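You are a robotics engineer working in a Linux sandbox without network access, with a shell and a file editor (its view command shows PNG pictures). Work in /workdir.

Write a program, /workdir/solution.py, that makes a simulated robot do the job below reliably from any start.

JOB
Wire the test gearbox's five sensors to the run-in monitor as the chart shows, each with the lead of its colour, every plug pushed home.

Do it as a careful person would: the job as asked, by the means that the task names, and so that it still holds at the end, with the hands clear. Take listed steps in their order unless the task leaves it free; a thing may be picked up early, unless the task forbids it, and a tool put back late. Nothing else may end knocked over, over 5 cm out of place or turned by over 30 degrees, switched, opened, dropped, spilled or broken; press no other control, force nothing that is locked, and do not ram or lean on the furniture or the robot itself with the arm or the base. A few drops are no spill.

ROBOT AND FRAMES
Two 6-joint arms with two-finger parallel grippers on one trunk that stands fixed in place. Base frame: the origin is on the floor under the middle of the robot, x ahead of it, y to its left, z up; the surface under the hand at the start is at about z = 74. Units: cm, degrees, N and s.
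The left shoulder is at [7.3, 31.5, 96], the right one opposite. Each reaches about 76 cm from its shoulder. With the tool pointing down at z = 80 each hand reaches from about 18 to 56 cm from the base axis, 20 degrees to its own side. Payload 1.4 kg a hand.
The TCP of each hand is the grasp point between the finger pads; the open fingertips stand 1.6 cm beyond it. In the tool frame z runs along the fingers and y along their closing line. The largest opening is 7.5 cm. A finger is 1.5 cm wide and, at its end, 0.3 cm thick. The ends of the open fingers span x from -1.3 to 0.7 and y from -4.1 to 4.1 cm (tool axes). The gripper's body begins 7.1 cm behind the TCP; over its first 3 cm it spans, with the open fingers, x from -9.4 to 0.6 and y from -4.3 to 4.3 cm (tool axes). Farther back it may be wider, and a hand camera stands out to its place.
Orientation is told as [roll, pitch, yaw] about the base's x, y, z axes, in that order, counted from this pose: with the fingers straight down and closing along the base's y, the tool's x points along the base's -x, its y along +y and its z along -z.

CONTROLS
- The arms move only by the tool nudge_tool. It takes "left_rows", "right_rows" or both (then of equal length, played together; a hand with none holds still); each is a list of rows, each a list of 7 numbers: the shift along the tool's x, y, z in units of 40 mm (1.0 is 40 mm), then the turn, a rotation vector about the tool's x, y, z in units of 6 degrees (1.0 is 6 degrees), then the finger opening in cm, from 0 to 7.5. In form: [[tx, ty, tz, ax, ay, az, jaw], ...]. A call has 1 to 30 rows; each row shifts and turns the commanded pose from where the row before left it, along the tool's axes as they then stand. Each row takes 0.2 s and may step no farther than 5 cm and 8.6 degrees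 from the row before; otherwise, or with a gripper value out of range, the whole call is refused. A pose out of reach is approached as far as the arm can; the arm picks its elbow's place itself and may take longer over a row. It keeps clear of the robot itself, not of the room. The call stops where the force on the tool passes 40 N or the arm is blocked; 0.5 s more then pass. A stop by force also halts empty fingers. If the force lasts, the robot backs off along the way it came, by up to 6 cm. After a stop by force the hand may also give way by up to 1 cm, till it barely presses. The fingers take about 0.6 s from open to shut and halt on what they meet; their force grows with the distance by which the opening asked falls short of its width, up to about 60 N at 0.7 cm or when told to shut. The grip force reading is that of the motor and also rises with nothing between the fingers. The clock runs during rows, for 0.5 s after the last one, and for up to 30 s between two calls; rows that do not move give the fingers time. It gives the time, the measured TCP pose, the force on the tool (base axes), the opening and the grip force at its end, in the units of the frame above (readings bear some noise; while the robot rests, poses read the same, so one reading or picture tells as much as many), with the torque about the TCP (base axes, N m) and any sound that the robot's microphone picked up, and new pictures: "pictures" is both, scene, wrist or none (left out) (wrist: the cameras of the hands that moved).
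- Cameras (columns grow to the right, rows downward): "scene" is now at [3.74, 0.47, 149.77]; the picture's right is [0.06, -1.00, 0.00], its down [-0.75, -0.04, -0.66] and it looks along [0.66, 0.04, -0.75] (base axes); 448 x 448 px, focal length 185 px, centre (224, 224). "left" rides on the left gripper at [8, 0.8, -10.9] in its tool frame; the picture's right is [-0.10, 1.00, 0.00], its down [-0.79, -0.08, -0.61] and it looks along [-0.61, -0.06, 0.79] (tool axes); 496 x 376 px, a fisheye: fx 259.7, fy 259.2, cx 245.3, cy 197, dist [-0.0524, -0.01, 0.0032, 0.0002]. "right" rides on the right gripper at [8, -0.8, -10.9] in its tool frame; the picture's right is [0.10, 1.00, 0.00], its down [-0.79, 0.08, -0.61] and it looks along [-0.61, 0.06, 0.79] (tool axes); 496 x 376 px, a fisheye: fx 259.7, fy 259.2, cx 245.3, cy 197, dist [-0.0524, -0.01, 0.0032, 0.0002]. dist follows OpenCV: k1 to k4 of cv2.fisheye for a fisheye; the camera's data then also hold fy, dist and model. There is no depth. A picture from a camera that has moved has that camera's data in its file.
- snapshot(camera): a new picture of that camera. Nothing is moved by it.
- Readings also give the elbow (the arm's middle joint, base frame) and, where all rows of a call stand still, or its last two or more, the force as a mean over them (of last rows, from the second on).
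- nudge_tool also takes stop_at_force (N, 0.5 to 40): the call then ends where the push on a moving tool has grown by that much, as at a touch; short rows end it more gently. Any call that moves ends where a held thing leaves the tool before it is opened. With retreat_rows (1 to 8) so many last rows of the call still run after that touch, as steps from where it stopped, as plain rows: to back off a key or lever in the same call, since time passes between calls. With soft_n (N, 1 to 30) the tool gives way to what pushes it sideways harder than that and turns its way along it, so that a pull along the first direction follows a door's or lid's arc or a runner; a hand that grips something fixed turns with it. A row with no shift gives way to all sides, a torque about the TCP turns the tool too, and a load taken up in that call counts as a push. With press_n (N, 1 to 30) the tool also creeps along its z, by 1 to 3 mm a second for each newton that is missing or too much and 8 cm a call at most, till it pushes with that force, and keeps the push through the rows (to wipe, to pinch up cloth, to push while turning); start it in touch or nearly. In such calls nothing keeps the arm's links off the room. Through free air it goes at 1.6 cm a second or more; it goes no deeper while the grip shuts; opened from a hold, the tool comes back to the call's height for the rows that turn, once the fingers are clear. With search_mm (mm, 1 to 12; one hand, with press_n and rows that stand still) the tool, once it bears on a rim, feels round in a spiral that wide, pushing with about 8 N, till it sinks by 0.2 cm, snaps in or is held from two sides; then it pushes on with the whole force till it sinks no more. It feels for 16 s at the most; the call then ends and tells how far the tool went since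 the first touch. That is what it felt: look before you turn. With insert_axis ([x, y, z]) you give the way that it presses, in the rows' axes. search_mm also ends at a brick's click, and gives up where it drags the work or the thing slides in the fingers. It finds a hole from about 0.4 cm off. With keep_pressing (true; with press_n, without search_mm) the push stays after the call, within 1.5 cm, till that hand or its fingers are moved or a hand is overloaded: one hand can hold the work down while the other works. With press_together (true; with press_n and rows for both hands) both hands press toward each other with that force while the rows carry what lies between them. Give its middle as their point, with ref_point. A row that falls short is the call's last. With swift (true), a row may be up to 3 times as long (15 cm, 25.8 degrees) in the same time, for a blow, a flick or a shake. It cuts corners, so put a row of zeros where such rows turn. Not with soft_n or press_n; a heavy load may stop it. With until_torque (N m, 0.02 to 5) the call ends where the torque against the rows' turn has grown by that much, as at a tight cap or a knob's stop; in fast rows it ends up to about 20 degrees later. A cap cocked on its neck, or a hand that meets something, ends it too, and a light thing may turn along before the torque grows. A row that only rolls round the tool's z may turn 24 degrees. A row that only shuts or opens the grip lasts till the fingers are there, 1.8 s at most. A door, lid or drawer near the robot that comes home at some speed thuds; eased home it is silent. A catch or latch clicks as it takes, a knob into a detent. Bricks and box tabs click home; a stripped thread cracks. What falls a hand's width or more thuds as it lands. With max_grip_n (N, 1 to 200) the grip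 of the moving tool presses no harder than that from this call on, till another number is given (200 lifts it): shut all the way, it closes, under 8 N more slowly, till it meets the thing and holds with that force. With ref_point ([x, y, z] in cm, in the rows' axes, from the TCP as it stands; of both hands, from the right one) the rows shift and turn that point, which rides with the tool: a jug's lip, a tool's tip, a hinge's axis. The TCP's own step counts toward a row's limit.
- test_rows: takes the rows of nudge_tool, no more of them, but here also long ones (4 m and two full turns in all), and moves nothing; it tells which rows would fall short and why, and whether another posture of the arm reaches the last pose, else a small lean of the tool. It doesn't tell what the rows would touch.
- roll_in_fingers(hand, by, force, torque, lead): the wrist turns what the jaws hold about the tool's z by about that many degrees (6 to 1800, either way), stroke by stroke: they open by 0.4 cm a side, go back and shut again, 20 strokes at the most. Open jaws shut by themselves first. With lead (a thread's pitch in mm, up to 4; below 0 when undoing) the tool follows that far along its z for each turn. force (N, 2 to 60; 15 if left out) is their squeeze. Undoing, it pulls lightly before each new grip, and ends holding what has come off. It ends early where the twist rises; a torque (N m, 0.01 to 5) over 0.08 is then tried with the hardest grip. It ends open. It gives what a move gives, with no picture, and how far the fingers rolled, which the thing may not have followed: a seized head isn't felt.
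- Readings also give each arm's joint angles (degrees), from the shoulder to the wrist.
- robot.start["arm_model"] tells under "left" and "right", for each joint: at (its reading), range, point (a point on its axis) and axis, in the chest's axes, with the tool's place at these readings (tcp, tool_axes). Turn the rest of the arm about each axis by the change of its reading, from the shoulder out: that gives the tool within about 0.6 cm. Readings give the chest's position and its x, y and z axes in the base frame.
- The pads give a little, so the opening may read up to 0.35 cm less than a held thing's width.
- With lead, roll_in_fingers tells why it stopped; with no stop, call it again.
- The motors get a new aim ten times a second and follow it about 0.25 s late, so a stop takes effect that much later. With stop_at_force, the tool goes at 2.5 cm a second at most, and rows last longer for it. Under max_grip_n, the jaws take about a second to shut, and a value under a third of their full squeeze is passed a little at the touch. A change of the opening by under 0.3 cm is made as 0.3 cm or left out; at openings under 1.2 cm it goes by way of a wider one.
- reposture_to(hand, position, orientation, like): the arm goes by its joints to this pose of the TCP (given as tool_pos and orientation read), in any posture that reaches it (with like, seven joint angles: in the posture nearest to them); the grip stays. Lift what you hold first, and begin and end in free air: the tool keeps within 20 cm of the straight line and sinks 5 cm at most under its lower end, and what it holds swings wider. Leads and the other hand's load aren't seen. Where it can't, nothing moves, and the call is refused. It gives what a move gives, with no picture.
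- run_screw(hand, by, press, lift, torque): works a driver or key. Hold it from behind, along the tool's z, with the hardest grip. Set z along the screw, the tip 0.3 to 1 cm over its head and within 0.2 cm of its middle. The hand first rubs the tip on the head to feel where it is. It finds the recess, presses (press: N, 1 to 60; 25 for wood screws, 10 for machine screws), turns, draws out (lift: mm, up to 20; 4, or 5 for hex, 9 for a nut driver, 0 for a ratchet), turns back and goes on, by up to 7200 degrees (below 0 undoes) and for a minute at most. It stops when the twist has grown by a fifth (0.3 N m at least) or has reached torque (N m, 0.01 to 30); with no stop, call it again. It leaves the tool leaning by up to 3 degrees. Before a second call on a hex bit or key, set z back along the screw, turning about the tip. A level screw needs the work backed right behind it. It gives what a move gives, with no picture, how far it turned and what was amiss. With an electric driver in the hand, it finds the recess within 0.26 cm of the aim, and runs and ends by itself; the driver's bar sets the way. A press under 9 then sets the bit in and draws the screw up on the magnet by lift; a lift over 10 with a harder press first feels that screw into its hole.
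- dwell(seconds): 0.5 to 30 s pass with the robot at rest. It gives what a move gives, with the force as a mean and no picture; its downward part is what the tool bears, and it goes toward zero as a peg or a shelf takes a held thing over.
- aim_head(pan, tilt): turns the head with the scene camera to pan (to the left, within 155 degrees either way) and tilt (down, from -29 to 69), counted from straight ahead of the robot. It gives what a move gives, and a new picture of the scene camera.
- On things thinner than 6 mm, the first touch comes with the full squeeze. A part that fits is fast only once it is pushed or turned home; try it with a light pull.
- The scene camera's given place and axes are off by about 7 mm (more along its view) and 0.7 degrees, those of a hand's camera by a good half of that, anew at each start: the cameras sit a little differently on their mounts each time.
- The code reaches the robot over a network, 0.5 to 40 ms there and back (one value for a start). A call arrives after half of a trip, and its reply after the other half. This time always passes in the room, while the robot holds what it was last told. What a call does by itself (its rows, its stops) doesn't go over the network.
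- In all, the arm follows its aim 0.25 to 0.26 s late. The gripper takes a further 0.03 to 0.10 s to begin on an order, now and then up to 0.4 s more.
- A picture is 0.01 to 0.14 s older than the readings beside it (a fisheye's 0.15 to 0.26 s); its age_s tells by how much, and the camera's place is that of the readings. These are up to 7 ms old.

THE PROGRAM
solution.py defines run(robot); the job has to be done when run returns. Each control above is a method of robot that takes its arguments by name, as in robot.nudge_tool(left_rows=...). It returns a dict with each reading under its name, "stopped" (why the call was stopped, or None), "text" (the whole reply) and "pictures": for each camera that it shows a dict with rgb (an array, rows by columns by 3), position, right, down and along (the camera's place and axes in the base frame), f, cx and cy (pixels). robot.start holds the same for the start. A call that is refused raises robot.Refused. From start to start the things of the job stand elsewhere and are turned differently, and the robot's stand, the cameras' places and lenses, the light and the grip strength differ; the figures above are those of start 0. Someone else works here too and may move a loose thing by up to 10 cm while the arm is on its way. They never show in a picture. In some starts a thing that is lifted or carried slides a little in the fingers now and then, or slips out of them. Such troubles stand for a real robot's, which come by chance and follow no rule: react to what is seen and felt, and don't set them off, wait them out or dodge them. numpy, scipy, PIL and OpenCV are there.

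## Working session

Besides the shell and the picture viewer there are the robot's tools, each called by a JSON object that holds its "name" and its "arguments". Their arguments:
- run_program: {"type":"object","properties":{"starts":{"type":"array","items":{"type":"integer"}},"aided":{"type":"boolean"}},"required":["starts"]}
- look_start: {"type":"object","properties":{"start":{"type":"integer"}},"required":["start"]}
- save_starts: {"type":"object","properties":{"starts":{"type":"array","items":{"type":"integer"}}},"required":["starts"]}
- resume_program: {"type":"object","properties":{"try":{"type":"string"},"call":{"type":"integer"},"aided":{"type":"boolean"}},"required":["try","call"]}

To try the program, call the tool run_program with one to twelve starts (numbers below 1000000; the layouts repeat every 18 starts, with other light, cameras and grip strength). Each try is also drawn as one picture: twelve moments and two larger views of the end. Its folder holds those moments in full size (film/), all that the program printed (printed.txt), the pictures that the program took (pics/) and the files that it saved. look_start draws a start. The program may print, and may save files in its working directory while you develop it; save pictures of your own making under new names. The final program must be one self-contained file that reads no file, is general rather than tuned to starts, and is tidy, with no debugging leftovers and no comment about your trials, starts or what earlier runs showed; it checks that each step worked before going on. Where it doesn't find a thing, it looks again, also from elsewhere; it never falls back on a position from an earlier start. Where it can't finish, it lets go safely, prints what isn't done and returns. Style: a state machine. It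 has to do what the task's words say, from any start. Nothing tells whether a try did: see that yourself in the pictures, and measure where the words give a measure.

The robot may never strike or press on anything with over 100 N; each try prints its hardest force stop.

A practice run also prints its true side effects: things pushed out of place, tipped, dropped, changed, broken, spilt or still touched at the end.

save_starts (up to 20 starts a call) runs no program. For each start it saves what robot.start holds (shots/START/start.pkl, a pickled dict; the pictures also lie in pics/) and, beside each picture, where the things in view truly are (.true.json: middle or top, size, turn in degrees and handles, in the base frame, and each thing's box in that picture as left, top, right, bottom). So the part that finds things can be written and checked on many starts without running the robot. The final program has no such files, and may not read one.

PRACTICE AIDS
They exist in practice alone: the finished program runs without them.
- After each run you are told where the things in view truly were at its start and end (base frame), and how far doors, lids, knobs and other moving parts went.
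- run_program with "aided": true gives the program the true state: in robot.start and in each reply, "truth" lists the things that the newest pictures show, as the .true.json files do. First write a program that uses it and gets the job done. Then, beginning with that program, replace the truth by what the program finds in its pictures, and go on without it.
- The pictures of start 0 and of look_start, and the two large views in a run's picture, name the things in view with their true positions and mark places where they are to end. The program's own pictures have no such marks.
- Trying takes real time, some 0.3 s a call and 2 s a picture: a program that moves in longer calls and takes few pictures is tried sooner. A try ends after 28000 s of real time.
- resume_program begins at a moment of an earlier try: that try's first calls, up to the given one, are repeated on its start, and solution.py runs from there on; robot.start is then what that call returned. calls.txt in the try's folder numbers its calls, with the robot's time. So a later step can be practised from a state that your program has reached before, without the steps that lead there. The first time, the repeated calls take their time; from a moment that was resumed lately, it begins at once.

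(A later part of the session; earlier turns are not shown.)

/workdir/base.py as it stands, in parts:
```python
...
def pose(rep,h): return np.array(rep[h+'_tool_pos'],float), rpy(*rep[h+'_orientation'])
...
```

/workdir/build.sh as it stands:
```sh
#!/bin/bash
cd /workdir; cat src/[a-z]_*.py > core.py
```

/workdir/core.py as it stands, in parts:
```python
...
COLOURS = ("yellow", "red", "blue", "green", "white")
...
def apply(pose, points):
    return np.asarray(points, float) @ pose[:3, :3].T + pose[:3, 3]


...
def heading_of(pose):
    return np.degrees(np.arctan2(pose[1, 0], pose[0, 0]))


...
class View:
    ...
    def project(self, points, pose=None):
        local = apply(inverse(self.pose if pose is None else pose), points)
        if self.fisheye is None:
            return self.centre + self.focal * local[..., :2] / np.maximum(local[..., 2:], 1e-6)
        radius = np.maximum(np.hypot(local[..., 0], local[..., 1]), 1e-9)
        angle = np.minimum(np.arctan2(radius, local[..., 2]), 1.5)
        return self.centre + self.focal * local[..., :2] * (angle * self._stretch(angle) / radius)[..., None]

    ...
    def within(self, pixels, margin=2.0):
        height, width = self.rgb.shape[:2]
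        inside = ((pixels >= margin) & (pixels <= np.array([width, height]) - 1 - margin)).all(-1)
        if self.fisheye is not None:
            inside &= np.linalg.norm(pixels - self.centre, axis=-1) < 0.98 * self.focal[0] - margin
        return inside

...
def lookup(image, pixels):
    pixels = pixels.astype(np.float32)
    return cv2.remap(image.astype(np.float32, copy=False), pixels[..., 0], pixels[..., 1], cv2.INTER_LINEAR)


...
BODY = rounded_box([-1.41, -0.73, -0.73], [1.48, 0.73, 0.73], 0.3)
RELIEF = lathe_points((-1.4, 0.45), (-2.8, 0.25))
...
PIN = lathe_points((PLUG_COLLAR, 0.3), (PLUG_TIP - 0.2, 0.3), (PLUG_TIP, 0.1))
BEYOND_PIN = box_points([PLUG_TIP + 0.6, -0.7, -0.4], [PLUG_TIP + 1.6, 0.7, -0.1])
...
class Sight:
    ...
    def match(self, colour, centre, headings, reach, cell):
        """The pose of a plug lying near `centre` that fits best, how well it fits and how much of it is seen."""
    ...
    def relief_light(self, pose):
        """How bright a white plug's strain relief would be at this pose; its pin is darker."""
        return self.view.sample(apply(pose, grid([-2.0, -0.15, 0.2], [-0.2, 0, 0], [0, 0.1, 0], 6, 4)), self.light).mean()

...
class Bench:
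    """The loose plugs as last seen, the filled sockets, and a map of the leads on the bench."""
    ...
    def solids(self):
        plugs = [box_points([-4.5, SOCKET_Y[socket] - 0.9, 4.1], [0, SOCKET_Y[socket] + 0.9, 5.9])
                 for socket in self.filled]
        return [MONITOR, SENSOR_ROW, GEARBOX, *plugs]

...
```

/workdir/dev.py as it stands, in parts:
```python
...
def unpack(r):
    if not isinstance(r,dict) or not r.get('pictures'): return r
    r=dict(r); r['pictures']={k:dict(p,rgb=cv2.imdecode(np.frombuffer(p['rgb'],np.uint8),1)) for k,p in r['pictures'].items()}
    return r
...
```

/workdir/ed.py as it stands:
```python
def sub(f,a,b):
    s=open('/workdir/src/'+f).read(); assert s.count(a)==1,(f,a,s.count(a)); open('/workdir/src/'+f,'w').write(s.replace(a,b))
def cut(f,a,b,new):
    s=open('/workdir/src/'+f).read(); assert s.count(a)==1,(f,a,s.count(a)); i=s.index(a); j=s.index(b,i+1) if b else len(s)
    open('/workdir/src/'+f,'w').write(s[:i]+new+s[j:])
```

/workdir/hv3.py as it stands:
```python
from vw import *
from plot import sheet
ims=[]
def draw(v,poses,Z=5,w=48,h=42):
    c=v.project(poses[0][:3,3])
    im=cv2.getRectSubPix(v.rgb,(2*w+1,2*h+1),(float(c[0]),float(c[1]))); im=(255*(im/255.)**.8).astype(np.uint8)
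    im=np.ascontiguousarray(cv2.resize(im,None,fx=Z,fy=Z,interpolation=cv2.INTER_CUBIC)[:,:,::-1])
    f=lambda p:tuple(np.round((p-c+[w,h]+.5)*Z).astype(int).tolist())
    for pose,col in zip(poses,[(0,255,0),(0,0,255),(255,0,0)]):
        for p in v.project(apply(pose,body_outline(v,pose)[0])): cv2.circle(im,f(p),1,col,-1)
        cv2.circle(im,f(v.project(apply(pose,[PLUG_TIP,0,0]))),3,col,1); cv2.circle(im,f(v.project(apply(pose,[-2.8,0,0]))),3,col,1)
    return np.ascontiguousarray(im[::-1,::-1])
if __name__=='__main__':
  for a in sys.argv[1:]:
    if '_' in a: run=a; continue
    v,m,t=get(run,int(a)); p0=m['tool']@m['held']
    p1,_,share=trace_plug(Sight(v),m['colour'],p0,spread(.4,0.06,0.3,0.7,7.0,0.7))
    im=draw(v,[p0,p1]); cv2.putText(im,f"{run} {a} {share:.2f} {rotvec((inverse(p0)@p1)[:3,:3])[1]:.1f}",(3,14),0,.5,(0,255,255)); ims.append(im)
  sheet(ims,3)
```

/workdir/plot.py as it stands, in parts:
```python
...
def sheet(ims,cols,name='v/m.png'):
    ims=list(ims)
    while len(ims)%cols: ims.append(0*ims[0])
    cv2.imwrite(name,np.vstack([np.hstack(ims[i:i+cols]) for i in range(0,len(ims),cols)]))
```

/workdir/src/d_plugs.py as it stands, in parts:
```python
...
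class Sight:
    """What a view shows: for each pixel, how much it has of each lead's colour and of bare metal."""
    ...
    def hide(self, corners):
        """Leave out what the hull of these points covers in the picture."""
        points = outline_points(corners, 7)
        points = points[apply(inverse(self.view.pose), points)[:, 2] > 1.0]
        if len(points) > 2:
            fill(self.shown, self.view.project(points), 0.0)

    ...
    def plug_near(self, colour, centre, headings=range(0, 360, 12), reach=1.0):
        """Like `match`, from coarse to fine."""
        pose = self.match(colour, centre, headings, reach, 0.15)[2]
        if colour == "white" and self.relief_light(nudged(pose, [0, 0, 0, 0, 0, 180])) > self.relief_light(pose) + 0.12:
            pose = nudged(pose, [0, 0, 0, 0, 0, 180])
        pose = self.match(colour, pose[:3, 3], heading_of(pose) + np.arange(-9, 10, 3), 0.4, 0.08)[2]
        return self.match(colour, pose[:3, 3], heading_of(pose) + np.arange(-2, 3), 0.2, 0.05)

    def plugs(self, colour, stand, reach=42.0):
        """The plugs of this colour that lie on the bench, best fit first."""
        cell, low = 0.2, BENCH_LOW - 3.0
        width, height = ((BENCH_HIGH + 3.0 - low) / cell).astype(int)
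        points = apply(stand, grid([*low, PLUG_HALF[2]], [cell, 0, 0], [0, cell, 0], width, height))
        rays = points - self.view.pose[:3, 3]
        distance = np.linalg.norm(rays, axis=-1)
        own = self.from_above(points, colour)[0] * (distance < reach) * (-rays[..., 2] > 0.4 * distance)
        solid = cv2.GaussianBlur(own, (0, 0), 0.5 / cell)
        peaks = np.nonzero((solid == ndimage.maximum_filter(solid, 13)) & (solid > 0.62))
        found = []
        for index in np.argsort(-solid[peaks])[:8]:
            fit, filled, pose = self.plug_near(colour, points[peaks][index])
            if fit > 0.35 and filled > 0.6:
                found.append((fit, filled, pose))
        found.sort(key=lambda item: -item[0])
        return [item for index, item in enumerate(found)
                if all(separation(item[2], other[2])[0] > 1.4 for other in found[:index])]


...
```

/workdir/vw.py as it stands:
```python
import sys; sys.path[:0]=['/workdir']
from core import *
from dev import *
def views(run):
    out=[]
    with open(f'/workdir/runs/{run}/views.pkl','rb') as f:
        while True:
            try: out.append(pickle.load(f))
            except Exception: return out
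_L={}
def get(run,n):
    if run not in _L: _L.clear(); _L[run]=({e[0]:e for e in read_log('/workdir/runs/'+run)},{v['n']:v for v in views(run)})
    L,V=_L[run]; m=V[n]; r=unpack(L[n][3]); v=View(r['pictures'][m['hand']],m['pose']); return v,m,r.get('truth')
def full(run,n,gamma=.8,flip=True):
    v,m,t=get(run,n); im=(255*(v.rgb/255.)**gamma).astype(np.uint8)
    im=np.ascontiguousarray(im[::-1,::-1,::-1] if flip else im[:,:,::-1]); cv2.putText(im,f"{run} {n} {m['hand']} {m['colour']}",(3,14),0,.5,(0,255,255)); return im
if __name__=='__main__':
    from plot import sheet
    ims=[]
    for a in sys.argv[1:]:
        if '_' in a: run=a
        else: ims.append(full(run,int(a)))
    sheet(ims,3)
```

View /workdir/v/m.png

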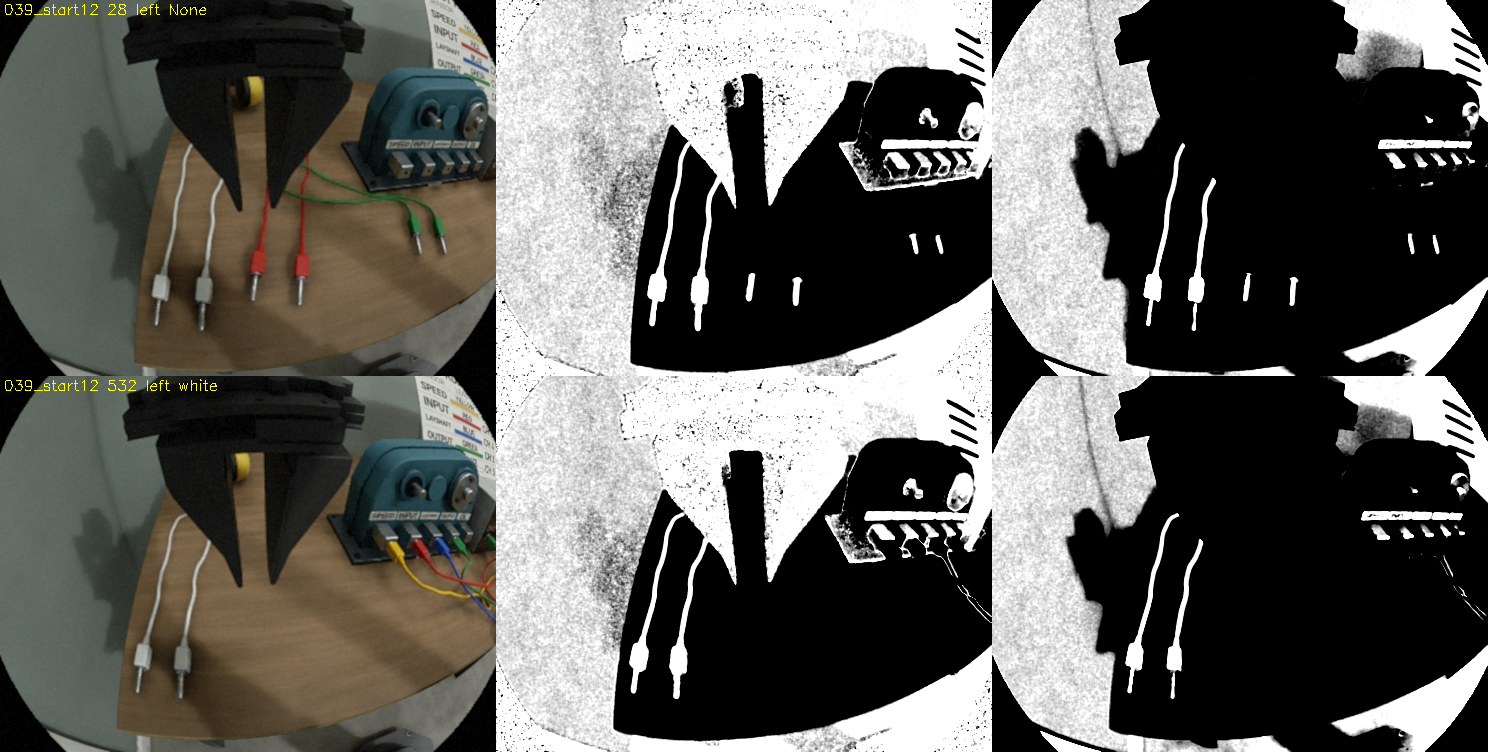

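```bash
cd /workdir; cat > /tmp/p.py <<'EOF'
from ed import *
sub('d_plugs.py','''        peaks = np.nonzero((solid == ndimage.maximum_filter(solid, 13)) & (solid > 0.62))
        found = []
        for index in np.argsort(-solid[peaks])[:8]:
''','''        apart = solid - cv2.GaussianBlur(own, (0, 0), 1.5 / cell)
        peaks = np.nonzero((solid == ndimage.maximum_filter(solid, 13)) & (solid > 0.58) & (apart > 0.1))
        found = []
        for index in np.argsort(-apart[peaks])[:8]:
''')
EOF
PYTHONPATH=. python /tmp/p.py; ./build.sh; cat > ev5.py <<'EOF'
from vw import *
import glob
class C: pass
tot=miss=fp=0
for run in sorted(glob.glob('runs/'+sys.argv[1]+'_start*')):
    run=run[5:]
    for m in views(run):
        if m['caller']!='survey': continue
        v,m,t=get(run,m['n']); s=Sight(v)
        c=C(); c.stand=lambda m=m: m['stand']; b=Bench(c); b.filled=m['filled']
        for box in b.solids(): s.hide(apply(m['stand'],box))
        for colour in ([m['colour']] if m['colour'] else COLOURS):
            if len(sys.argv)>2 and colour!=sys.argv[2]: continue
            T=[np.array(x['centre']) for x in t or [] if x['name']==colour+' plug' and x['centre'][2]<78]
            F=[(f,p) for f,g,p in s.plugs(colour,m['stand'])]
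            for p in T:
                ray=p-v.pose[:3,3]; px=v.project(p)
                if np.linalg.norm(ray)<38 and -ray[2]>.5*np.linalg.norm(ray) and v.within(px,30) and lookup(s.shown,px[None,None])[0,0]>.5:
                    tot+=1; near=[f for f,q in F if np.linalg.norm((q[:3,3]-p)[:2])<5]
                    if not near or max(near)<=.58: miss+=1; print('MISS',run,m['n'],colour,p,np.round(near,2),px.round())
            for f,q in F:
                if f>.58 and all(np.linalg.norm((q[:3,3]-p)[:2])>5.5 for p in T): fp+=1; print('FALSE',run,m['n'],colour,q[:3,3],round(f,2),T)
print(tot,miss,fp)
EOF
time python ev5.py 039
```

```text
MISS 039_start1 28 white [35.2 54.1 74.7] [0.47] [412.  87.]
MISS 039_start1 347 green [42.4 27.  74.8] [] [224. 111.]
MISS 039_start1 373 green [42.4 27.  74.8] [] [222. 109.]
MISS 039_start1 390 green [42.4 27.  74.8] [] [227. 111.]
MISS 039_start1 400 green [43.6 29.9 74.7] [0.58] [251. 114.]
MISS 039_start1 400 green [42.4 27.  74.8] [] [224. 108.]
MISS 039_start1 413 green [43.6 29.9 74.7] [0.56] [250. 113.]
MISS 039_start1 413 green [42.4 27.  74.8] [] [224. 107.]
MISS 039_start1 429 green [43.6 29.9 74.7] [0.55] [250. 113.]
MISS 039_start1 429 green [42.4 27.  74.8] [] [223. 107.]
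MISS 039_start1 432 green [42.4 27.  74.8] [0.57] [194. 104.]
MISS 039_start1 443 green [42.4 27.  74.8] [0.57] [197. 106.]
MISS 039_start1 446 green [43.6 29.9 74.7] [0.56] [254. 116.]
MISS 039_start1 446 green [42.4 27.  74.8] [] [227. 110.]
MISS 039_start1 457 green [42.4 27.  74.8] [0.57] [196. 104.]
MISS 039_start1 460 green [43.6 29.9 74.7] [0.58] [253. 115.]
MISS 039_start1 460 green [42.4 27.  74.8] [] [226. 109.]
MISS 039_start1 471 green [42.4 27.  74.8] [0.58] [195. 106.]
MISS 039_start1 474 green [43.6 29.9 74.7] [0.58] [252. 117.]
MISS 039_start1 474 green [42.4 27.  74.8] [] [225. 111.]
MISS 039_start1 485 green [42.4 27.  74.8] [0.57] [195. 106.]
MISS 039_start1 488 green [43.6 29.9 74.7] [0.58] [253. 115.]
MISS 039_start1 488 green [42.4 27.  74.8] [] [226. 109.]
MISS 039_start1 499 green [42.4 27.  74.8] [0.57] [196. 106.]
MISS 039_start1 502 green [42.4 27.  74.8] [] [226. 110.]
MISS 039_start1 527 green [43.6 29.9 74.7] [0.55] [250. 114.]
MISS 039_start1 527 green [42.4 27.  74.8] [] [223. 108.]
MISS 039_start1 530 green [42.4 27.  74.8] [] [193. 106.]
MISS 039_start1 543 green [42.4 27.  74.8] [0.54] [194. 106.]
MISS 039_start1 546 green [42.4 27.  74.8] [] [226. 111.]
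MISS 039_start1 559 green [42.4 27.  74.8] [] [195. 104.]
MISS 039_start1 562 green [43.6 29.9 74.7] [0.57] [254. 118.]
MISS 039_start1 562 green [42.4 27.  74.8] [] [227. 112.]
MISS 039_start10 25 white [36.6 59.8 74.7] [0.49] [421.  80.]
MISS 039_start10 25 white [36.4 54.9 74.7] [0.45] [392.  74.]
MISS 039_start10 297 white [36.6 59.8 74.7] [0.49] [269.  84.]
MISS 039_start12 25 white [35.3 56.3 74.7] [0.47] [428.  74.]
MISS 039_start12 28 white [35.6 61.  74.7] [0.48] [335.  69.]
MISS 039_start12 28 white [35.3 56.3 74.7] [0.46] [291.  66.]
MISS 039_start12 50 yellow [ 47.8 -36.5  74.7] [0.57] [167. 150.]
MISS 039_start12 524 white [35.3 56.3 74.7] [0.46] [427.  83.]
MISS 039_start12 565 white [35.3 56.3 74.7] [0.47] [426.  86.]
MISS 039_start2 28 red [51.  52.1 74.8] [] [265. 183.]
MISS 039_start4 75 yellow [ 43.9 -23.3  75.5] [0.53] [206. 132.]
MISS 039_start5 194 yellow [36.   1.9 75. ] [0.54] [338.  81.]
MISS 039_start5 200 yellow [36.   1.9 75. ] [0.49] [261.  80.]
MISS 039_start8 28 red [48.6 50.6 74.7] [0.58] [246. 166.]
MISS 039_start8 28 red [48.8 45.8 74.7] [] [211. 170.]
MISS 039_start8 416 blue [36.  11.4 76. ] [0.57] [250. 103.]
587 49 0
real	3m15.569s
user	3m12.785s
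sys	0m3.560s
```

```bash
cd /workdir; cat > wd2.py <<'EOF'
from vw import *
from plot import sheet
ims=[]
for a in sys.argv[1:]:
    if '_' in a: run=a; continue
    v,m,t=get(run,int(a)); s=Sight(v); colour=m['colour'] or 'white'
    for f,g,p in s.plugs(colour,m['stand'])[:2]:
        c=v.project(p[:3,3]); Z=5;w=48;h=42
        out=[]
        for src in (v.rgb,np.dstack([s.maps[colour],s.maps[colour],s.maps['metal']])*255):
            im=cv2.getRectSubPix(src.astype(np.uint8),(2*w+1,2*h+1),(float(c[0]),float(c[1])))
            im=np.ascontiguousarray(cv2.resize(im,None,fx=Z,fy=Z,interpolation=cv2.INTER_CUBIC)[:,:,::-1])
            for part in (BODY,RELIEF,PIN,BEYOND_PIN):
                cv2.polylines(im,[cv2.convexHull(((v.project(apply(p,part))-c+[w,h]+.5)*Z).astype(np.int32))],True,(0,0,255))
            im=np.ascontiguousarray(im[::-1,::-1]); cv2.putText(im,f"{run} {a} {f:.2f} {heading_of(p):.0f}",(3,14),0,.5,(0,255,255)); ims.append(cv2.resize(im,None,fx=.75,fy=.75))
sheet(ims,4)
EOF
python wd2.py 039_start12 28 039_start10 297 039_start1 28
```

```text
(no output)
```

View /workdir/v/m.png

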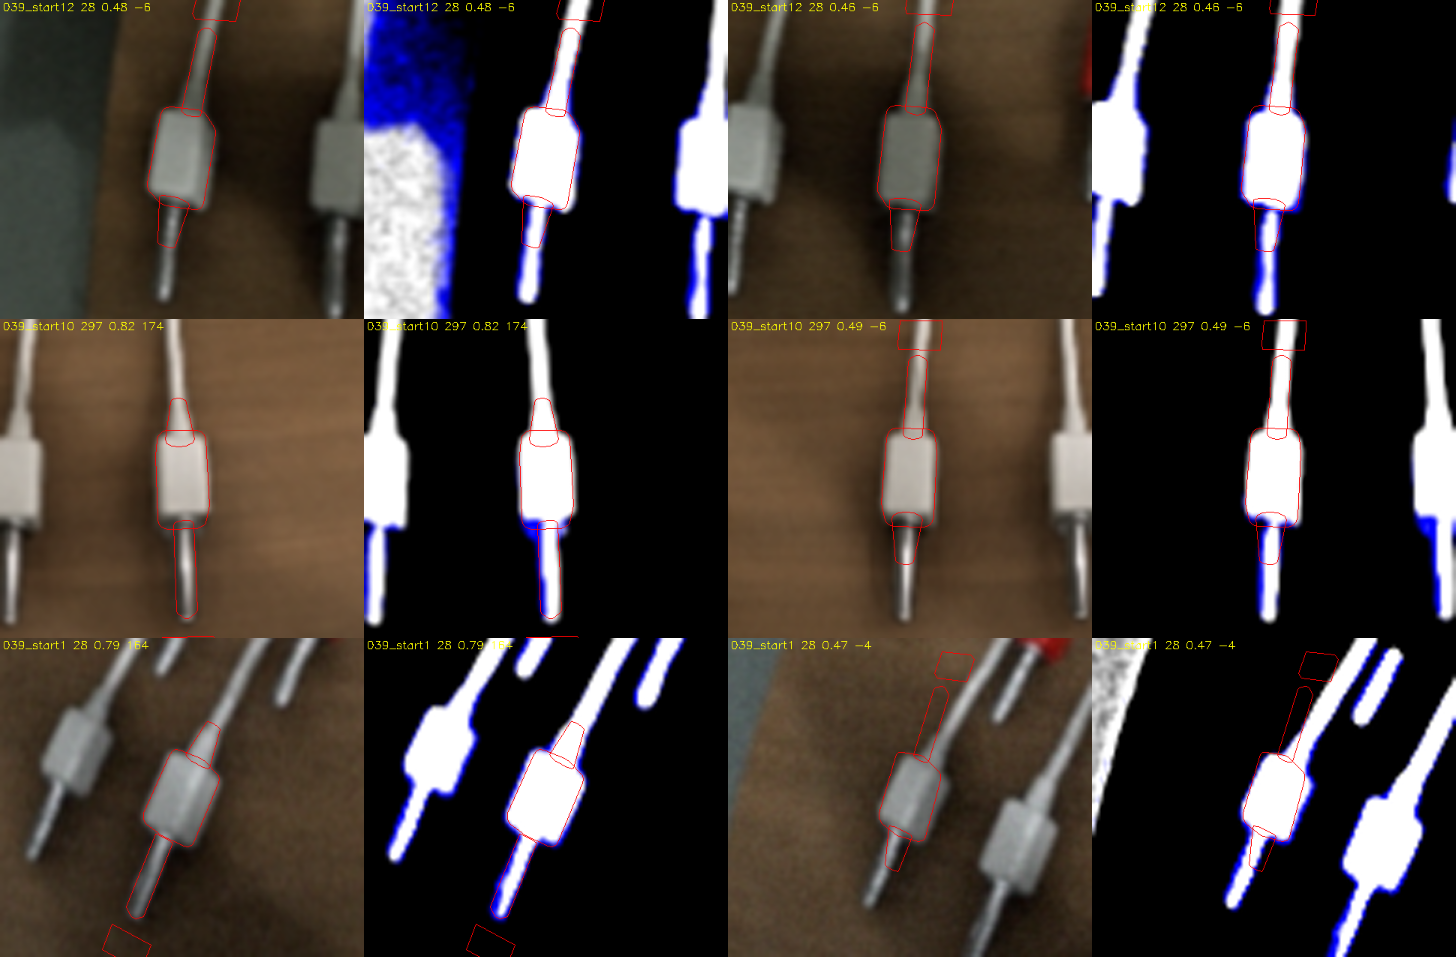

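```bash
cd /workdir; cat > wd3.py <<'EOF'
from vw import *
import glob
R=[]
for run in sorted(glob.glob('runs/03[19]_start*')):
    run=run[5:]
    for m in views(run):
        if m['caller'] not in('survey','take_plug') or m['colour'] not in (None,'white'): continue
        v,m,t=get(run,m['n']); 
        if v.pose[2,3]<83: continue
        T=[x for x in t or [] if x['name']=='white plug' and x['centre'][2]<76]
        if not T: continue
        s=Sight(v)
        for f,g,p in s.plugs('white',m['stand']):
            if min(np.linalg.norm((p[:3,3]-x['centre'])[:2]) for x in T)>5: continue
            out=[]
            for h in (0,180):
                q=s.match('white',p[:3,3],heading_of(p)+h+np.arange(-24,25,12),.6,.15)[2]
                ff,_,q=s.match('white',q[:3,3],heading_of(q)+np.arange(-9,10,3),.4,.08)
                out+=[ff,s.relief_light(q)]
            R.append((run,m['n'],m['caller'],p[:2,3].round(),round(heading_of(p)),round(out[0]-out[2],2),round(float(out[1]-out[3]),2),round(f,2)))
            if R[-1][5]<.15 or R[-1][6]<-.05: print(*R[-1])
a=np.array([r[5:7] for r in R]); print(len(a),np.percentile(a,[5,25,50,75,95],axis=0))
EOF
time python wd3.py
```

```text
031_start0 25 survey [39. 55.] 8 -0.34 -0.33 0.45
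031_start0 25 survey [39. 64.] 164 0.08 -0.04 0.38
031_start0 28 survey [39. 60.] -4 -0.35 -0.18 0.49
031_start0 151 survey [39. 59.] -4 -0.35 -0.2 0.49
031_start0 172 take_plug [41. 51.] 97 0.14 0.85 0.71
031_start0 215 survey [33. 44.] 26 0.07 0.43 0.75
031_start0 218 take_plug [33. 45.] 26 -0.02 0.59 0.82
031_start10 25 survey [40. 60.] 6 -0.33 -0.05 0.48
031_start10 25 survey [39. 55.] -5 -0.35 -0.17 0.46
031_start10 488 survey [40. 59.] 4 -0.33 -0.12 0.47
031_start10 488 survey [40. 54.] 5 -0.32 -0.39 0.46
031_start10 496 survey [40. 54.] -6 -0.33 -0.47 0.5
031_start10 546 survey [47. 49.] 109 0.08 0.3 0.83
031_start10 549 take_plug [47. 48.] 109 0.14 0.68 0.76
031_start10 562 survey [40. 51.] 117 0.12 0.62 0.82
031_start10 565 survey [40. 51.] 117 0.11 0.56 0.82
031_start10 568 survey [40. 51.] 116 0.06 0.79 0.82
031_start10 574 survey [40. 50.] 116 0.0 0.77 0.77
031_start10 577 take_plug [39. 51.] 117 -0.03 0.76 0.8
031_start4 465 survey [54. 46.] 48 -0.02 1.98 0.49
031_start4 515 take_plug [ 54. -38.] -71 0.14 0.5 0.82
031_start4 711 survey [ 54. -38.] -120 0.05 0.32 0.8
031_start4 732 take_plug [ 56. -34.] -21 0.1 0.37 0.72
031_start4 865 survey [ 44. -28.] -151 0.07 0.2 0.81
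031_start4 868 take_plug [ 45. -28.] -150 0.13 0.72 0.71
031_start6 163 take_plug [36. 46.] 89 0.04 0.51 0.7
031_start6 204 survey [32. 48.] 126 0.07 0.49 0.79
031_start6 207 take_plug [31. 49.] 125 0.01 0.9 0.82
039_start1 28 survey [36. 54.] -4 -0.35 -0.02 0.47
039_start1 212 take_plug [30. 39.] 41 0.09 0.35 0.71
039_start10 25 survey [40. 60.] -6 -0.32 -0.13 0.49
039_start10 25 survey [39. 55.] -6 -0.34 -0.27 0.45
039_start10 297 survey [40. 59.] -6 -0.34 -0.17 0.49
039_start10 348 survey [42. 45.] 15 0.02 0.6 0.8
039_start10 351 take_plug [42. 46.] 15 -0.04 0.65 0.8
039_start11 28 survey [49. 55.] -18 -0.12 1.04 0.57
039_start11 249 survey [48. 55.] -18 -0.38 -0.26 0.43
039_start11 270 take_plug [55. 50.] 63 0.1 0.49 0.83
039_start11 299 survey [45. 49.] 112 0.08 0.33 0.77
039_start11 302 take_plug [44. 50.] 111 -0.02 0.67 0.78
039_start11 318 survey [50. 51.] 92 0.07 0.53 0.74
039_start11 321 take_plug [50. 52.] 92 -0.01 0.51 0.8
039_start11 341 survey [51. 51.] 97 0.08 0.44 0.76
039_start11 344 take_plug [51. 52.] 96 0.01 0.57 0.82
039_start11 364 survey [51. 51.] 98 0.09 0.41 0.75
039_start11 367 take_plug [50. 52.] 97 0.01 0.48 0.82
039_start12 25 survey [38. 56.] 6 -0.33 0.08 0.47
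039_start12 28 survey [38. 61.] -6 -0.34 -0.12 0.48
039_start12 28 survey [38. 56.] -6 -0.37 -0.23 0.46
039_start12 524 survey [38. 56.] 7 -0.34 0.09 0.46
039_start12 532 survey [38. 61.] 6 -0.36 -0.37 0.46
039_start12 565 survey [38. 56.] 7 -0.33 0.03 0.47
039_start13 292 take_plug [39. 52.] 101 0.14 0.51 0.8
039_start13 322 survey [39. 45.] 123 0.13 0.59 0.81
039_start13 325 take_plug [38. 45.] 124 0.01 0.64 0.79
039_start2 25 survey [36. 53.] 144 0.05 0.64 0.72
039_start2 28 survey [36. 53.] 144 0.03 0.64 0.77
039_start2 765 survey [35. 53.] 145 0.05 0.43 0.78
039_start2 768 take_plug [34. 54.] 145 0.1 0.77 0.83
039_start2 771 take_plug [34. 54.] 145 0.08 0.98 0.84
039_start2 837 take_plug [32. 30.] -131 -0.09 0.07 0.6
039_start2 914 take_plug [33. 32.] -120 -0.04 -0.07 0.56
039_start3 28 survey [52. 51.] 158 0.06 0.28 0.7
039_start3 28 survey [51. 51.] 152 -0.02 0.25 0.37
039_start3 83 take_plug [41. 21.] 82 0.12 0.15 0.74
039_start3 117 survey [36. -2.] 133 0.09 0.3 0.79
039_start3 121 take_plug [35. -1.] 132 -0.05 0.68 0.75
039_start4 472 survey [51. 50.] 62 0.14 0.35 0.66
039_start4 505 survey [45. 47.] 17 0.01 0.6 0.67
039_start4 508 take_plug [45. 48.] -165 0.08 -0.34 0.78
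039_start5 449 survey [48. 44.] 94 0.13 0.23 0.78
039_start5 465 survey [40. 44.] 110 0.09 0.48 0.78
039_start5 468 take_plug [40. 44.] 109 0.01 0.71 0.83
039_start5 488 survey [55. 51.] 82 0.08 0.54 0.75
039_start5 491 take_plug [54. 52.] 82 0.02 0.64 0.85
039_start7 302 survey [55. 47.] 77 0.13 0.62 0.63
039_start7 335 survey [47. 43.] 99 0.03 0.56 0.76
039_start7 338 take_plug [47. 43.] 98 0.11 0.75 0.71
039_start7 351 survey [38. 27.] 89 -0.02 0.82 0.67
039_start7 354 take_plug [37. 28.] 84 -0.06 0.52 0.66
039_start8 25 survey [39. 50.] 156 0.1 0.59 0.79
039_start8 28 survey [38. 50.] 156 0.09 0.28 0.81
039_start8 157 survey [38. 50.] 156 0.1 0.32 0.81
039_start8 160 take_plug [37. 50.] 156 0.07 0.89 0.78
039_start8 190 survey [39. 44.] 25 0.01 0.45 0.67
039_start8 193 take_plug [40. 44.] 25 0.04 0.41 0.8
039_start9 141 take_plug [42. 53.] 147 0.06 0.64 0.82
229 [[-0.34 -0.15]
 [ 0.08  0.29]
 [ 0.21  0.49]
 [ 0.31  0.67]
 [ 0.37  1.08]]
real	3m1.662s
user	2m54.941s
sys	0m2.069s
```

```bash
cd /workdir; cat > /tmp/p.py <<'EOF'
from ed import *
cut('d_plugs.py','''        pose = self.match(colour, centre, headings, reach, 0.15)[2]''','''        return self.match(colour, pose[:3, 3], heading_of(pose) + np.arange(-2, 3)''','''        rough, fits = self.match(colour, centre, headings, reach, 0.15)[2], []
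        for turn in (0.0, 180.0) if colour == "white" else (0.0,):
            pose = self.match(colour, rough[:3, 3], heading_of(rough) + turn + np.arange(-24, 25, 12), 0.6, 0.15)[2]
            fit, _, pose = self.match(colour, pose[:3, 3], heading_of(pose) + np.arange(-9, 10, 3), 0.4, 0.08)
            fits.append((fit + 0.4 * self.relief_light(pose), pose))
        pose = max(fits, key=lambda fit: fit[0])[1]
''')
EOF
PYTHONPATH=. python /tmp/p.py; ./build.sh; sed -i 's/if f>.58 and all/if f>.42 and all/' ev5.py; (python ev5.py 039 > /tmp/ev5.txt &) ; sed -n '/^1[89][0-9] /p;/^2[0-9][0-9] /p;/^3[0-2][0-9] /p' runs/039_start3/dev.txt | grep -v -E "hover|gripping|over spot|above"| cut -c1-150 | head -120
```

```text
180 rehearsed -2.35 [ 0.69 -1.09]
183 held [8,7,5,3,2] 1.36 0.68 [ 0.05 -0.01 -0.24] -11.22 -1.93 [ 0.2  -0.31]  T [35.0, 17.2, 74.9]/-72/90 [44.0, -13.0, 78.1]/-180/108
183 !! red, aim: the plug sits askew in the fingers
184 placing None
187 set down  T [35.0, 17.1, 74.9]/-73/90 [40.4, -13.2, 74.7]/-186/90
190 survey -10.00 27.96 {red:[<36.8,15.3,74.75,105>]}
201 low <36.4,15.5,75.58,105> 7.19 0.73  T [35.0, 17.1, 74.9]/-73/90 [40.4, -13.2, 74.7]/-186/90
203 gripped 1.36 True True
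203 spot <50.6,-46.2,74.75,-57> 6 2.75
205 hung 0.41  T [40.3, -10.9, 145.7]/-243/177 [39.3, -3.6, 82.4]/-86/8
207 laid  T [42.2, -28.1, 117.3]/-269/129 [52.2, -39.6, 74.7]/-36/88
209 rehearsed -2.29 [-0.22 -0.79]
212 held [2,3,5,7,8] 1.36 0.77 [-0.24 -0.   -0.51] -3.45 -2.45 [-0.36 -1.18]  T [43.1, -13.6, 78.2]/88/108 [53.5, -36.8, 74.7]/-207/90
213 rehearsed -2.38 [-0.59 -1.17]
216 held [5,7,8,3,2] 1.36 0.77 [0.11 0.01 0.1 ] -0.75 -2.38 [-0.78 -1.28]  T [43.1, -14.0, 78.1]/87/104 [53.5, -36.8, 74.7]/-207/90
217 rehearsed -2.20 [-0.54 -1.83]
220 held [2,3,5,6,7,8] 1.36 0.83 [ 0.31 -0.   -0.1 ] -1.63 -1.94 [-0.02 -1.88]  T [43.2, -13.2, 77.5]/87/104 [53.5, -36.8, 74.7]/-207/90
221 rehearsed -0.97 [0.04 0.47]
222 at mouth -0.09 [0.07 0.24] [-3.4 -2.   1.2]
223 entered -0.16 [ 0.18 -0.53] [-5.1 -1.8  0.6]
224 pushed 12.00 -2.97 [0.09 0.13] [-7.2 -2.8  1.5] 
225 drawn 3.00 -2.08
226 rehearsed -2.49 [-0.31 -0.98]
229 held [8,7,6,5,3,2] 1.36 0.86 [-0.05  0.   -0.  ] 0.06 -2.23 [-0.32 -0.87]  T [43.0, -13.5, 78.6]/88/102 [53.5, -36.8, 74.7]/-207/90
230 rehearsed -0.93 [0.03 0.51]
231 at mouth -0.14 [-0.06  0.24] [-3.8 -1.   1.1]
232 entered -0.16 [ 0.03 -0.53] [-5.3 -1.2  1.8]
233 pushed 12.00 -2.97 [-0.02  0.27] [-7.4 -2.   1.3] 
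234 drawn 3.00 -2.16
235 rehearsed -2.43 [-0.29 -0.97]
238 held [5,7,3,8,2] 1.36 0.83 [-0.04  0.    0.02] 0.34 -2.26 [-0.31 -0.91]  T [43.0, -13.5, 78.6]/89/104 [53.4, -36.8, 74.7]/-206/90
239 rehearsed -2.46 [-0.78 -1.35]
242 held [7,8,6,5,3,2] 1.36 0.84 [-0.01 -0.    0.  ] 0.77 -2.26 [-0.6  -1.31]  T [43.0, -13.8, 78.2]/89/104 [53.4, -36.8, 74.7]/-206/90
243 rehearsed -1.17 [-0.2   0.31]
244 at mouth -0.09 [0.38 0.52] [-2.9 -1.2  0.9]
245 entered -0.08 [ 0.29 -0.31] [-4.7 -2.2  0.2]
246 pushed 12.00 -2.78 [0.29 0.42] [-7.3 -1.5  2.1] 
247 drawn 3.00 -1.95
248 rehearsed -2.33 [-0.26 -0.91]
251 held [8,7,5,3,2] 1.36 0.80 [-0.03  0.   -0.04] 0.62 -2.27 [-0.34 -0.99]  T [43.0, -13.6, 78.8]/90/111 [53.4, -36.8, 74.7]/-206/90
252 rehearsed -2.33 [-0.7 -1.3]
255 held [8,7,6,5,3,2] 1.36 0.80 [-0.    0.    0.02] 0.68 -2.40 [-0.65 -1.43]  T [42.8, -13.8, 78.4]/89/112 [53.4, -36.8, 74.7]/-206/90
256 rehearsed -1.12 [0.09 0.36]
257 at mouth -0.20 [-0.06  0.26] [-4.7 -1.1  0.6]
258 entered -0.28 [ 0.1  -0.41] [-5.  -1.6  1.1]
259 pushed 12.00 -3.05 [-0.01  0.18] [-8.2 -2.8  1.3] 
260 drawn 3.00 -2.07
264 rehearsed -2.45 [-0.32 -0.96]
267 held [5,7,3,8,2] 1.36 0.80 [-0.04  0.   -0.1 ] -0.39 -2.31 [-0.17 -0.99]  T [42.9, -13.4, 78.9]/89/114 [53.3, -36.8, 74.7]/-207/90
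268 rehearsed -2.22 [-0.55 -1.18]
271 held [6,5,7,8,3,2] 1.36 0.82 [-0.  -0.   0.1] 0.69 -2.26 [-0.76 -1.4 ]  T [43.0, -14.0, 78.5]/89/113 [53.3, -36.8, 74.7]/-207/90
272 rehearsed -1.00 [0.18 0.43]
273 at mouth -0.05 [0.57 0.41] [-3.5 -1.9  1. ]
274 entered -0.10 [ 0.66 -0.43] [-5.1 -2.   0.4]
275 pushed 12.00 -2.84 [0.57 0.21] [-7.9 -2.8  2.3] 
276 drawn 3.00 -2.08
277 rehearsed -2.41 [-0.07 -0.89]
280 held [3,2,5,7,8] 1.36 0.80 [-0.02 -0.   -0.04] 0.03 -2.30 [-0.26 -1.1 ]  T [42.9, -13.5, 78.9]/89/119 [53.3, -36.8, 74.7]/-207/90
281 rehearsed -2.36 [-0.46 -1.12]
284 held [8,7,6,5,3,2] 1.36 0.79 [-0.01  0.    0.02] -0.25 -2.27 [-0.67 -1.18]  T [42.9, -13.9, 78.8]/89/119 [53.3, -36.8, 74.7]/-207/90
285 rehearsed -1.04 [-0.03  0.45]
286 at mouth 0.02 [-0.3   0.49] [-3.3 -0.9  0.6]
287 entered 0.10 [-0.25 -0.14] [-5.5 -2.8  1. ]
288 pushed 12.00 -2.62 [-0.12  0.24] [-8.4 -2.7  1.8] 
289 drawn 3.00 -2.08
290 rehearsed -2.57 [-0.24 -1.04]
293 held [5,7,3,8,2] 1.36 0.80 [-0.02  0.   -0.08] -1.18 -2.42 [-0.01 -0.88]  T [42.8, -13.2, 79.2]/90/121 [53.3, -36.8, 74.7]/-206/90
294 rehearsed -2.37 [-0.47 -1.15]
297 held [8,7,6,5,3,2] 1.36 0.81 [ 0.01 -0.    0.1 ] 1.03 -2.24 [-0.71 -1.27]  T [43.0, -13.9, 78.8]/89/120 [53.3, -36.8, 74.7]/-206/90
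298 rehearsed -1.28 [-0.09  0.04]
299 at mouth -0.06 [0.43 0.87] [-2.9 -1.5  1.2]
300 entered 0.59 [0.28 0.48] [-2.3 -2.1  1.3]
301 pushed 12.00 -2.01 [0.35 0.63] [-8.2 -2.4  2.8] 
302 pushed 15.00 -1.63 [0.24 0.47] [-5.7 -2.   0.9] 
303 pushed 17.00 -1.01 [0.34 0.77] [-4.5 -1.6  0.7] 
304 pushed 19.00 -0.16 [0.35 1.14] [-5.7 -2.2  2. ] 
305 drawn 3.00 -1.93
306 rehearsed -2.30 [-0.02 -0.65]
309 held [8,7,5,3,2] 1.40 0.41 [ 0.02  0.02 -0.04] 0.52 -2.29 [-0.26 -1.02]  T [42.6, -13.5, 79.7]/90/159 [53.3, -36.8, 74.7]/-206/90
310 rehearsed -2.33 [-0.36 -1.08]
313 held [5,7,3,8,2] 1.40 0.43 [0.02 0.03 0.01] 1.64 -2.28 [-0.79 -1.14]  T [42.6, -14.0, 79.6]/-270/159 [53.3, -36.8, 74.7]/-206/90
314 rehearsed -2.11 [-0.11 -1.55]
317 held [5,7,3,8,2] 1.40 0.43 [ 0.05 -0.01  0.12] 3.92 -2.01 [-0.13 -1.55]  T [42.8, -13.3, 79.2]/-270/159 [53.3, -36.8, 74.7]/-206/90
318 rehearsed -1.14 [0.17 0.45]
319 at mouth -0.05 [-0.09  0.47] [-3.9 -1.1  0.8]
320 entered 0.97 [0.27 0.4 ] [-3.7 -2.4  1.1]
321 pushed 12.00 -0.94 [0.71 0.79] [-5.1 -2.8 -1.1] 
322 drawn 3.00 -2.07
322 !! red, aim: the pin does not find its hole
323 placing None
326 set down  T [43.0, -9.0, 74.7]/61/90 [53.4, -36.7, 74.7]/-201/90
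329 survey 1.08 -37.96 {red:[<53.1,-36.6,74.75,-19>]}
```

```bash
cd /workdir; grep -E "^(169|172|19[0-9]|201) " runs/039_start3/dev.txt | cut -c1-150; python vw.py 039_start3 169 172 198 201 212 229; cp v/m.png v/m2.png; python hv3.py 039_start3 212 220 229 251 280 309
```

```text
169 hover <43.0,43.3,74.75,78> 0.71 0.00 True 45.00 left
169 above <42.7,42.6,75.35,77> 12.57 8.65 0.85
172 low <42.7,42.7,75.16,77> 10.94 0.91  T [36.4, -11.9, 74.8]/57/90 [42.5, 44.7, 74.9]/-104/88
190 survey -10.00 27.96 {red:[<36.8,15.3,74.75,105>]}
195 hover <36.2,16.9,74.75,107> 0.72 0.00 True 45.00 right
198 hover <36.2,16.8,74.75,107> 0.72 0.00 True 45.00 right
198 above <36.6,15.4,75.68,105> 7.76 5.45 0.95
201 low <36.4,15.5,75.58,105> 7.19 0.73  T [35.0, 17.1, 74.9]/-73/90 [40.4, -13.2, 74.7]/-186/90
```

View /workdir/v/m2.png

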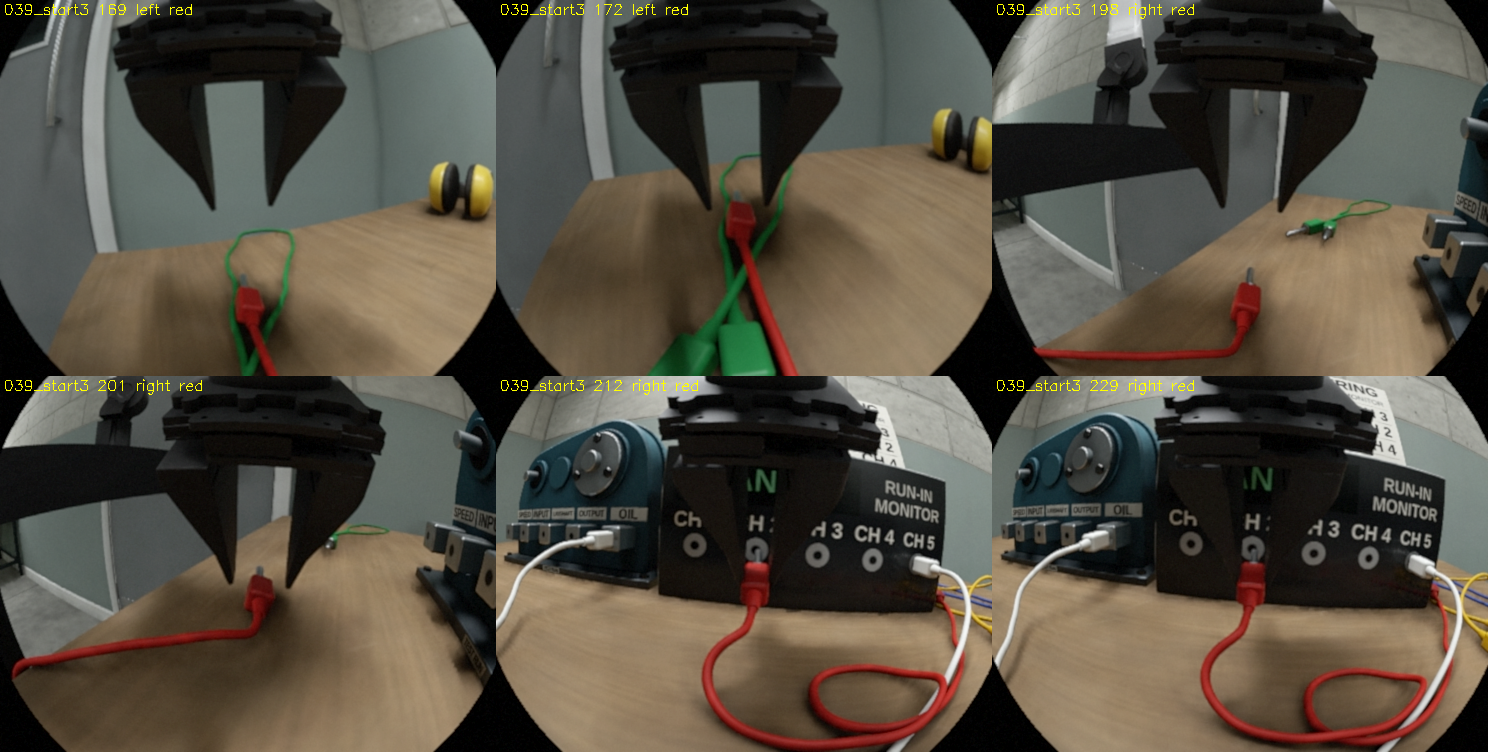

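View /workdir/v/m.png

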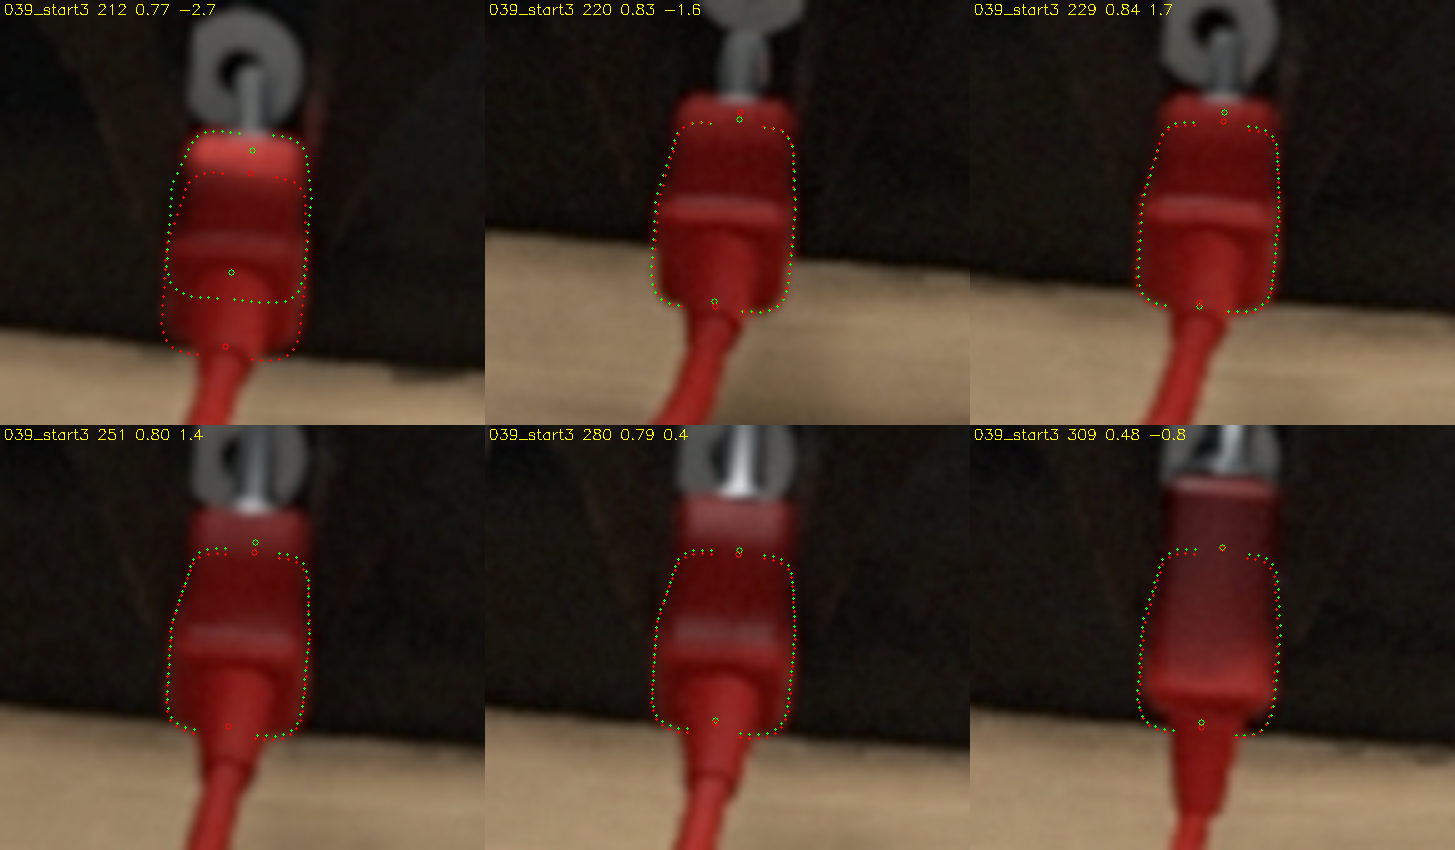

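```bash
cd /workdir; cat /tmp/ev5.txt | grep -v "start1 [3-5]"; cat > mk6.py <<'EOF'
from vw import *
import glob
D=[]
for run in sorted(glob.glob('runs/039_start*'))+sorted(glob.glob('runs/03[678]_start*')):
    run=run[5:]
    try: V=views(run)
    except Exception: continue
    for m in V:
        if m['caller']!='look_at_held': continue
        v,m,t=get(run,m['n']); p0=m['tool']@m['held']
        T=[x for x in t or [] if x['name']==m['colour']+' plug' and 41<x['centre'][0]<45 and x['centre'][2]>76.5]
        if len(T)!=1: continue
        w=unpack(_L[run][0][m['n']-1][3])[m['hand']+'_gripper_width'] if False else None
        import vw
        w=vw._L[run][0][m['n']-1][3][m['hand']+'_gripper_width']
        rgb=v.rgb; v.rgb=cv2.imencode('.png',rgb)[1]
        D.append((run,m['n'],m['colour'],v,p0,T[0]['tilt']-90,w))
pickle.dump(D,open('/tmp/held6.pkl','wb')); print(len(D))
EOF
python mk6.py
```

```text
222
```

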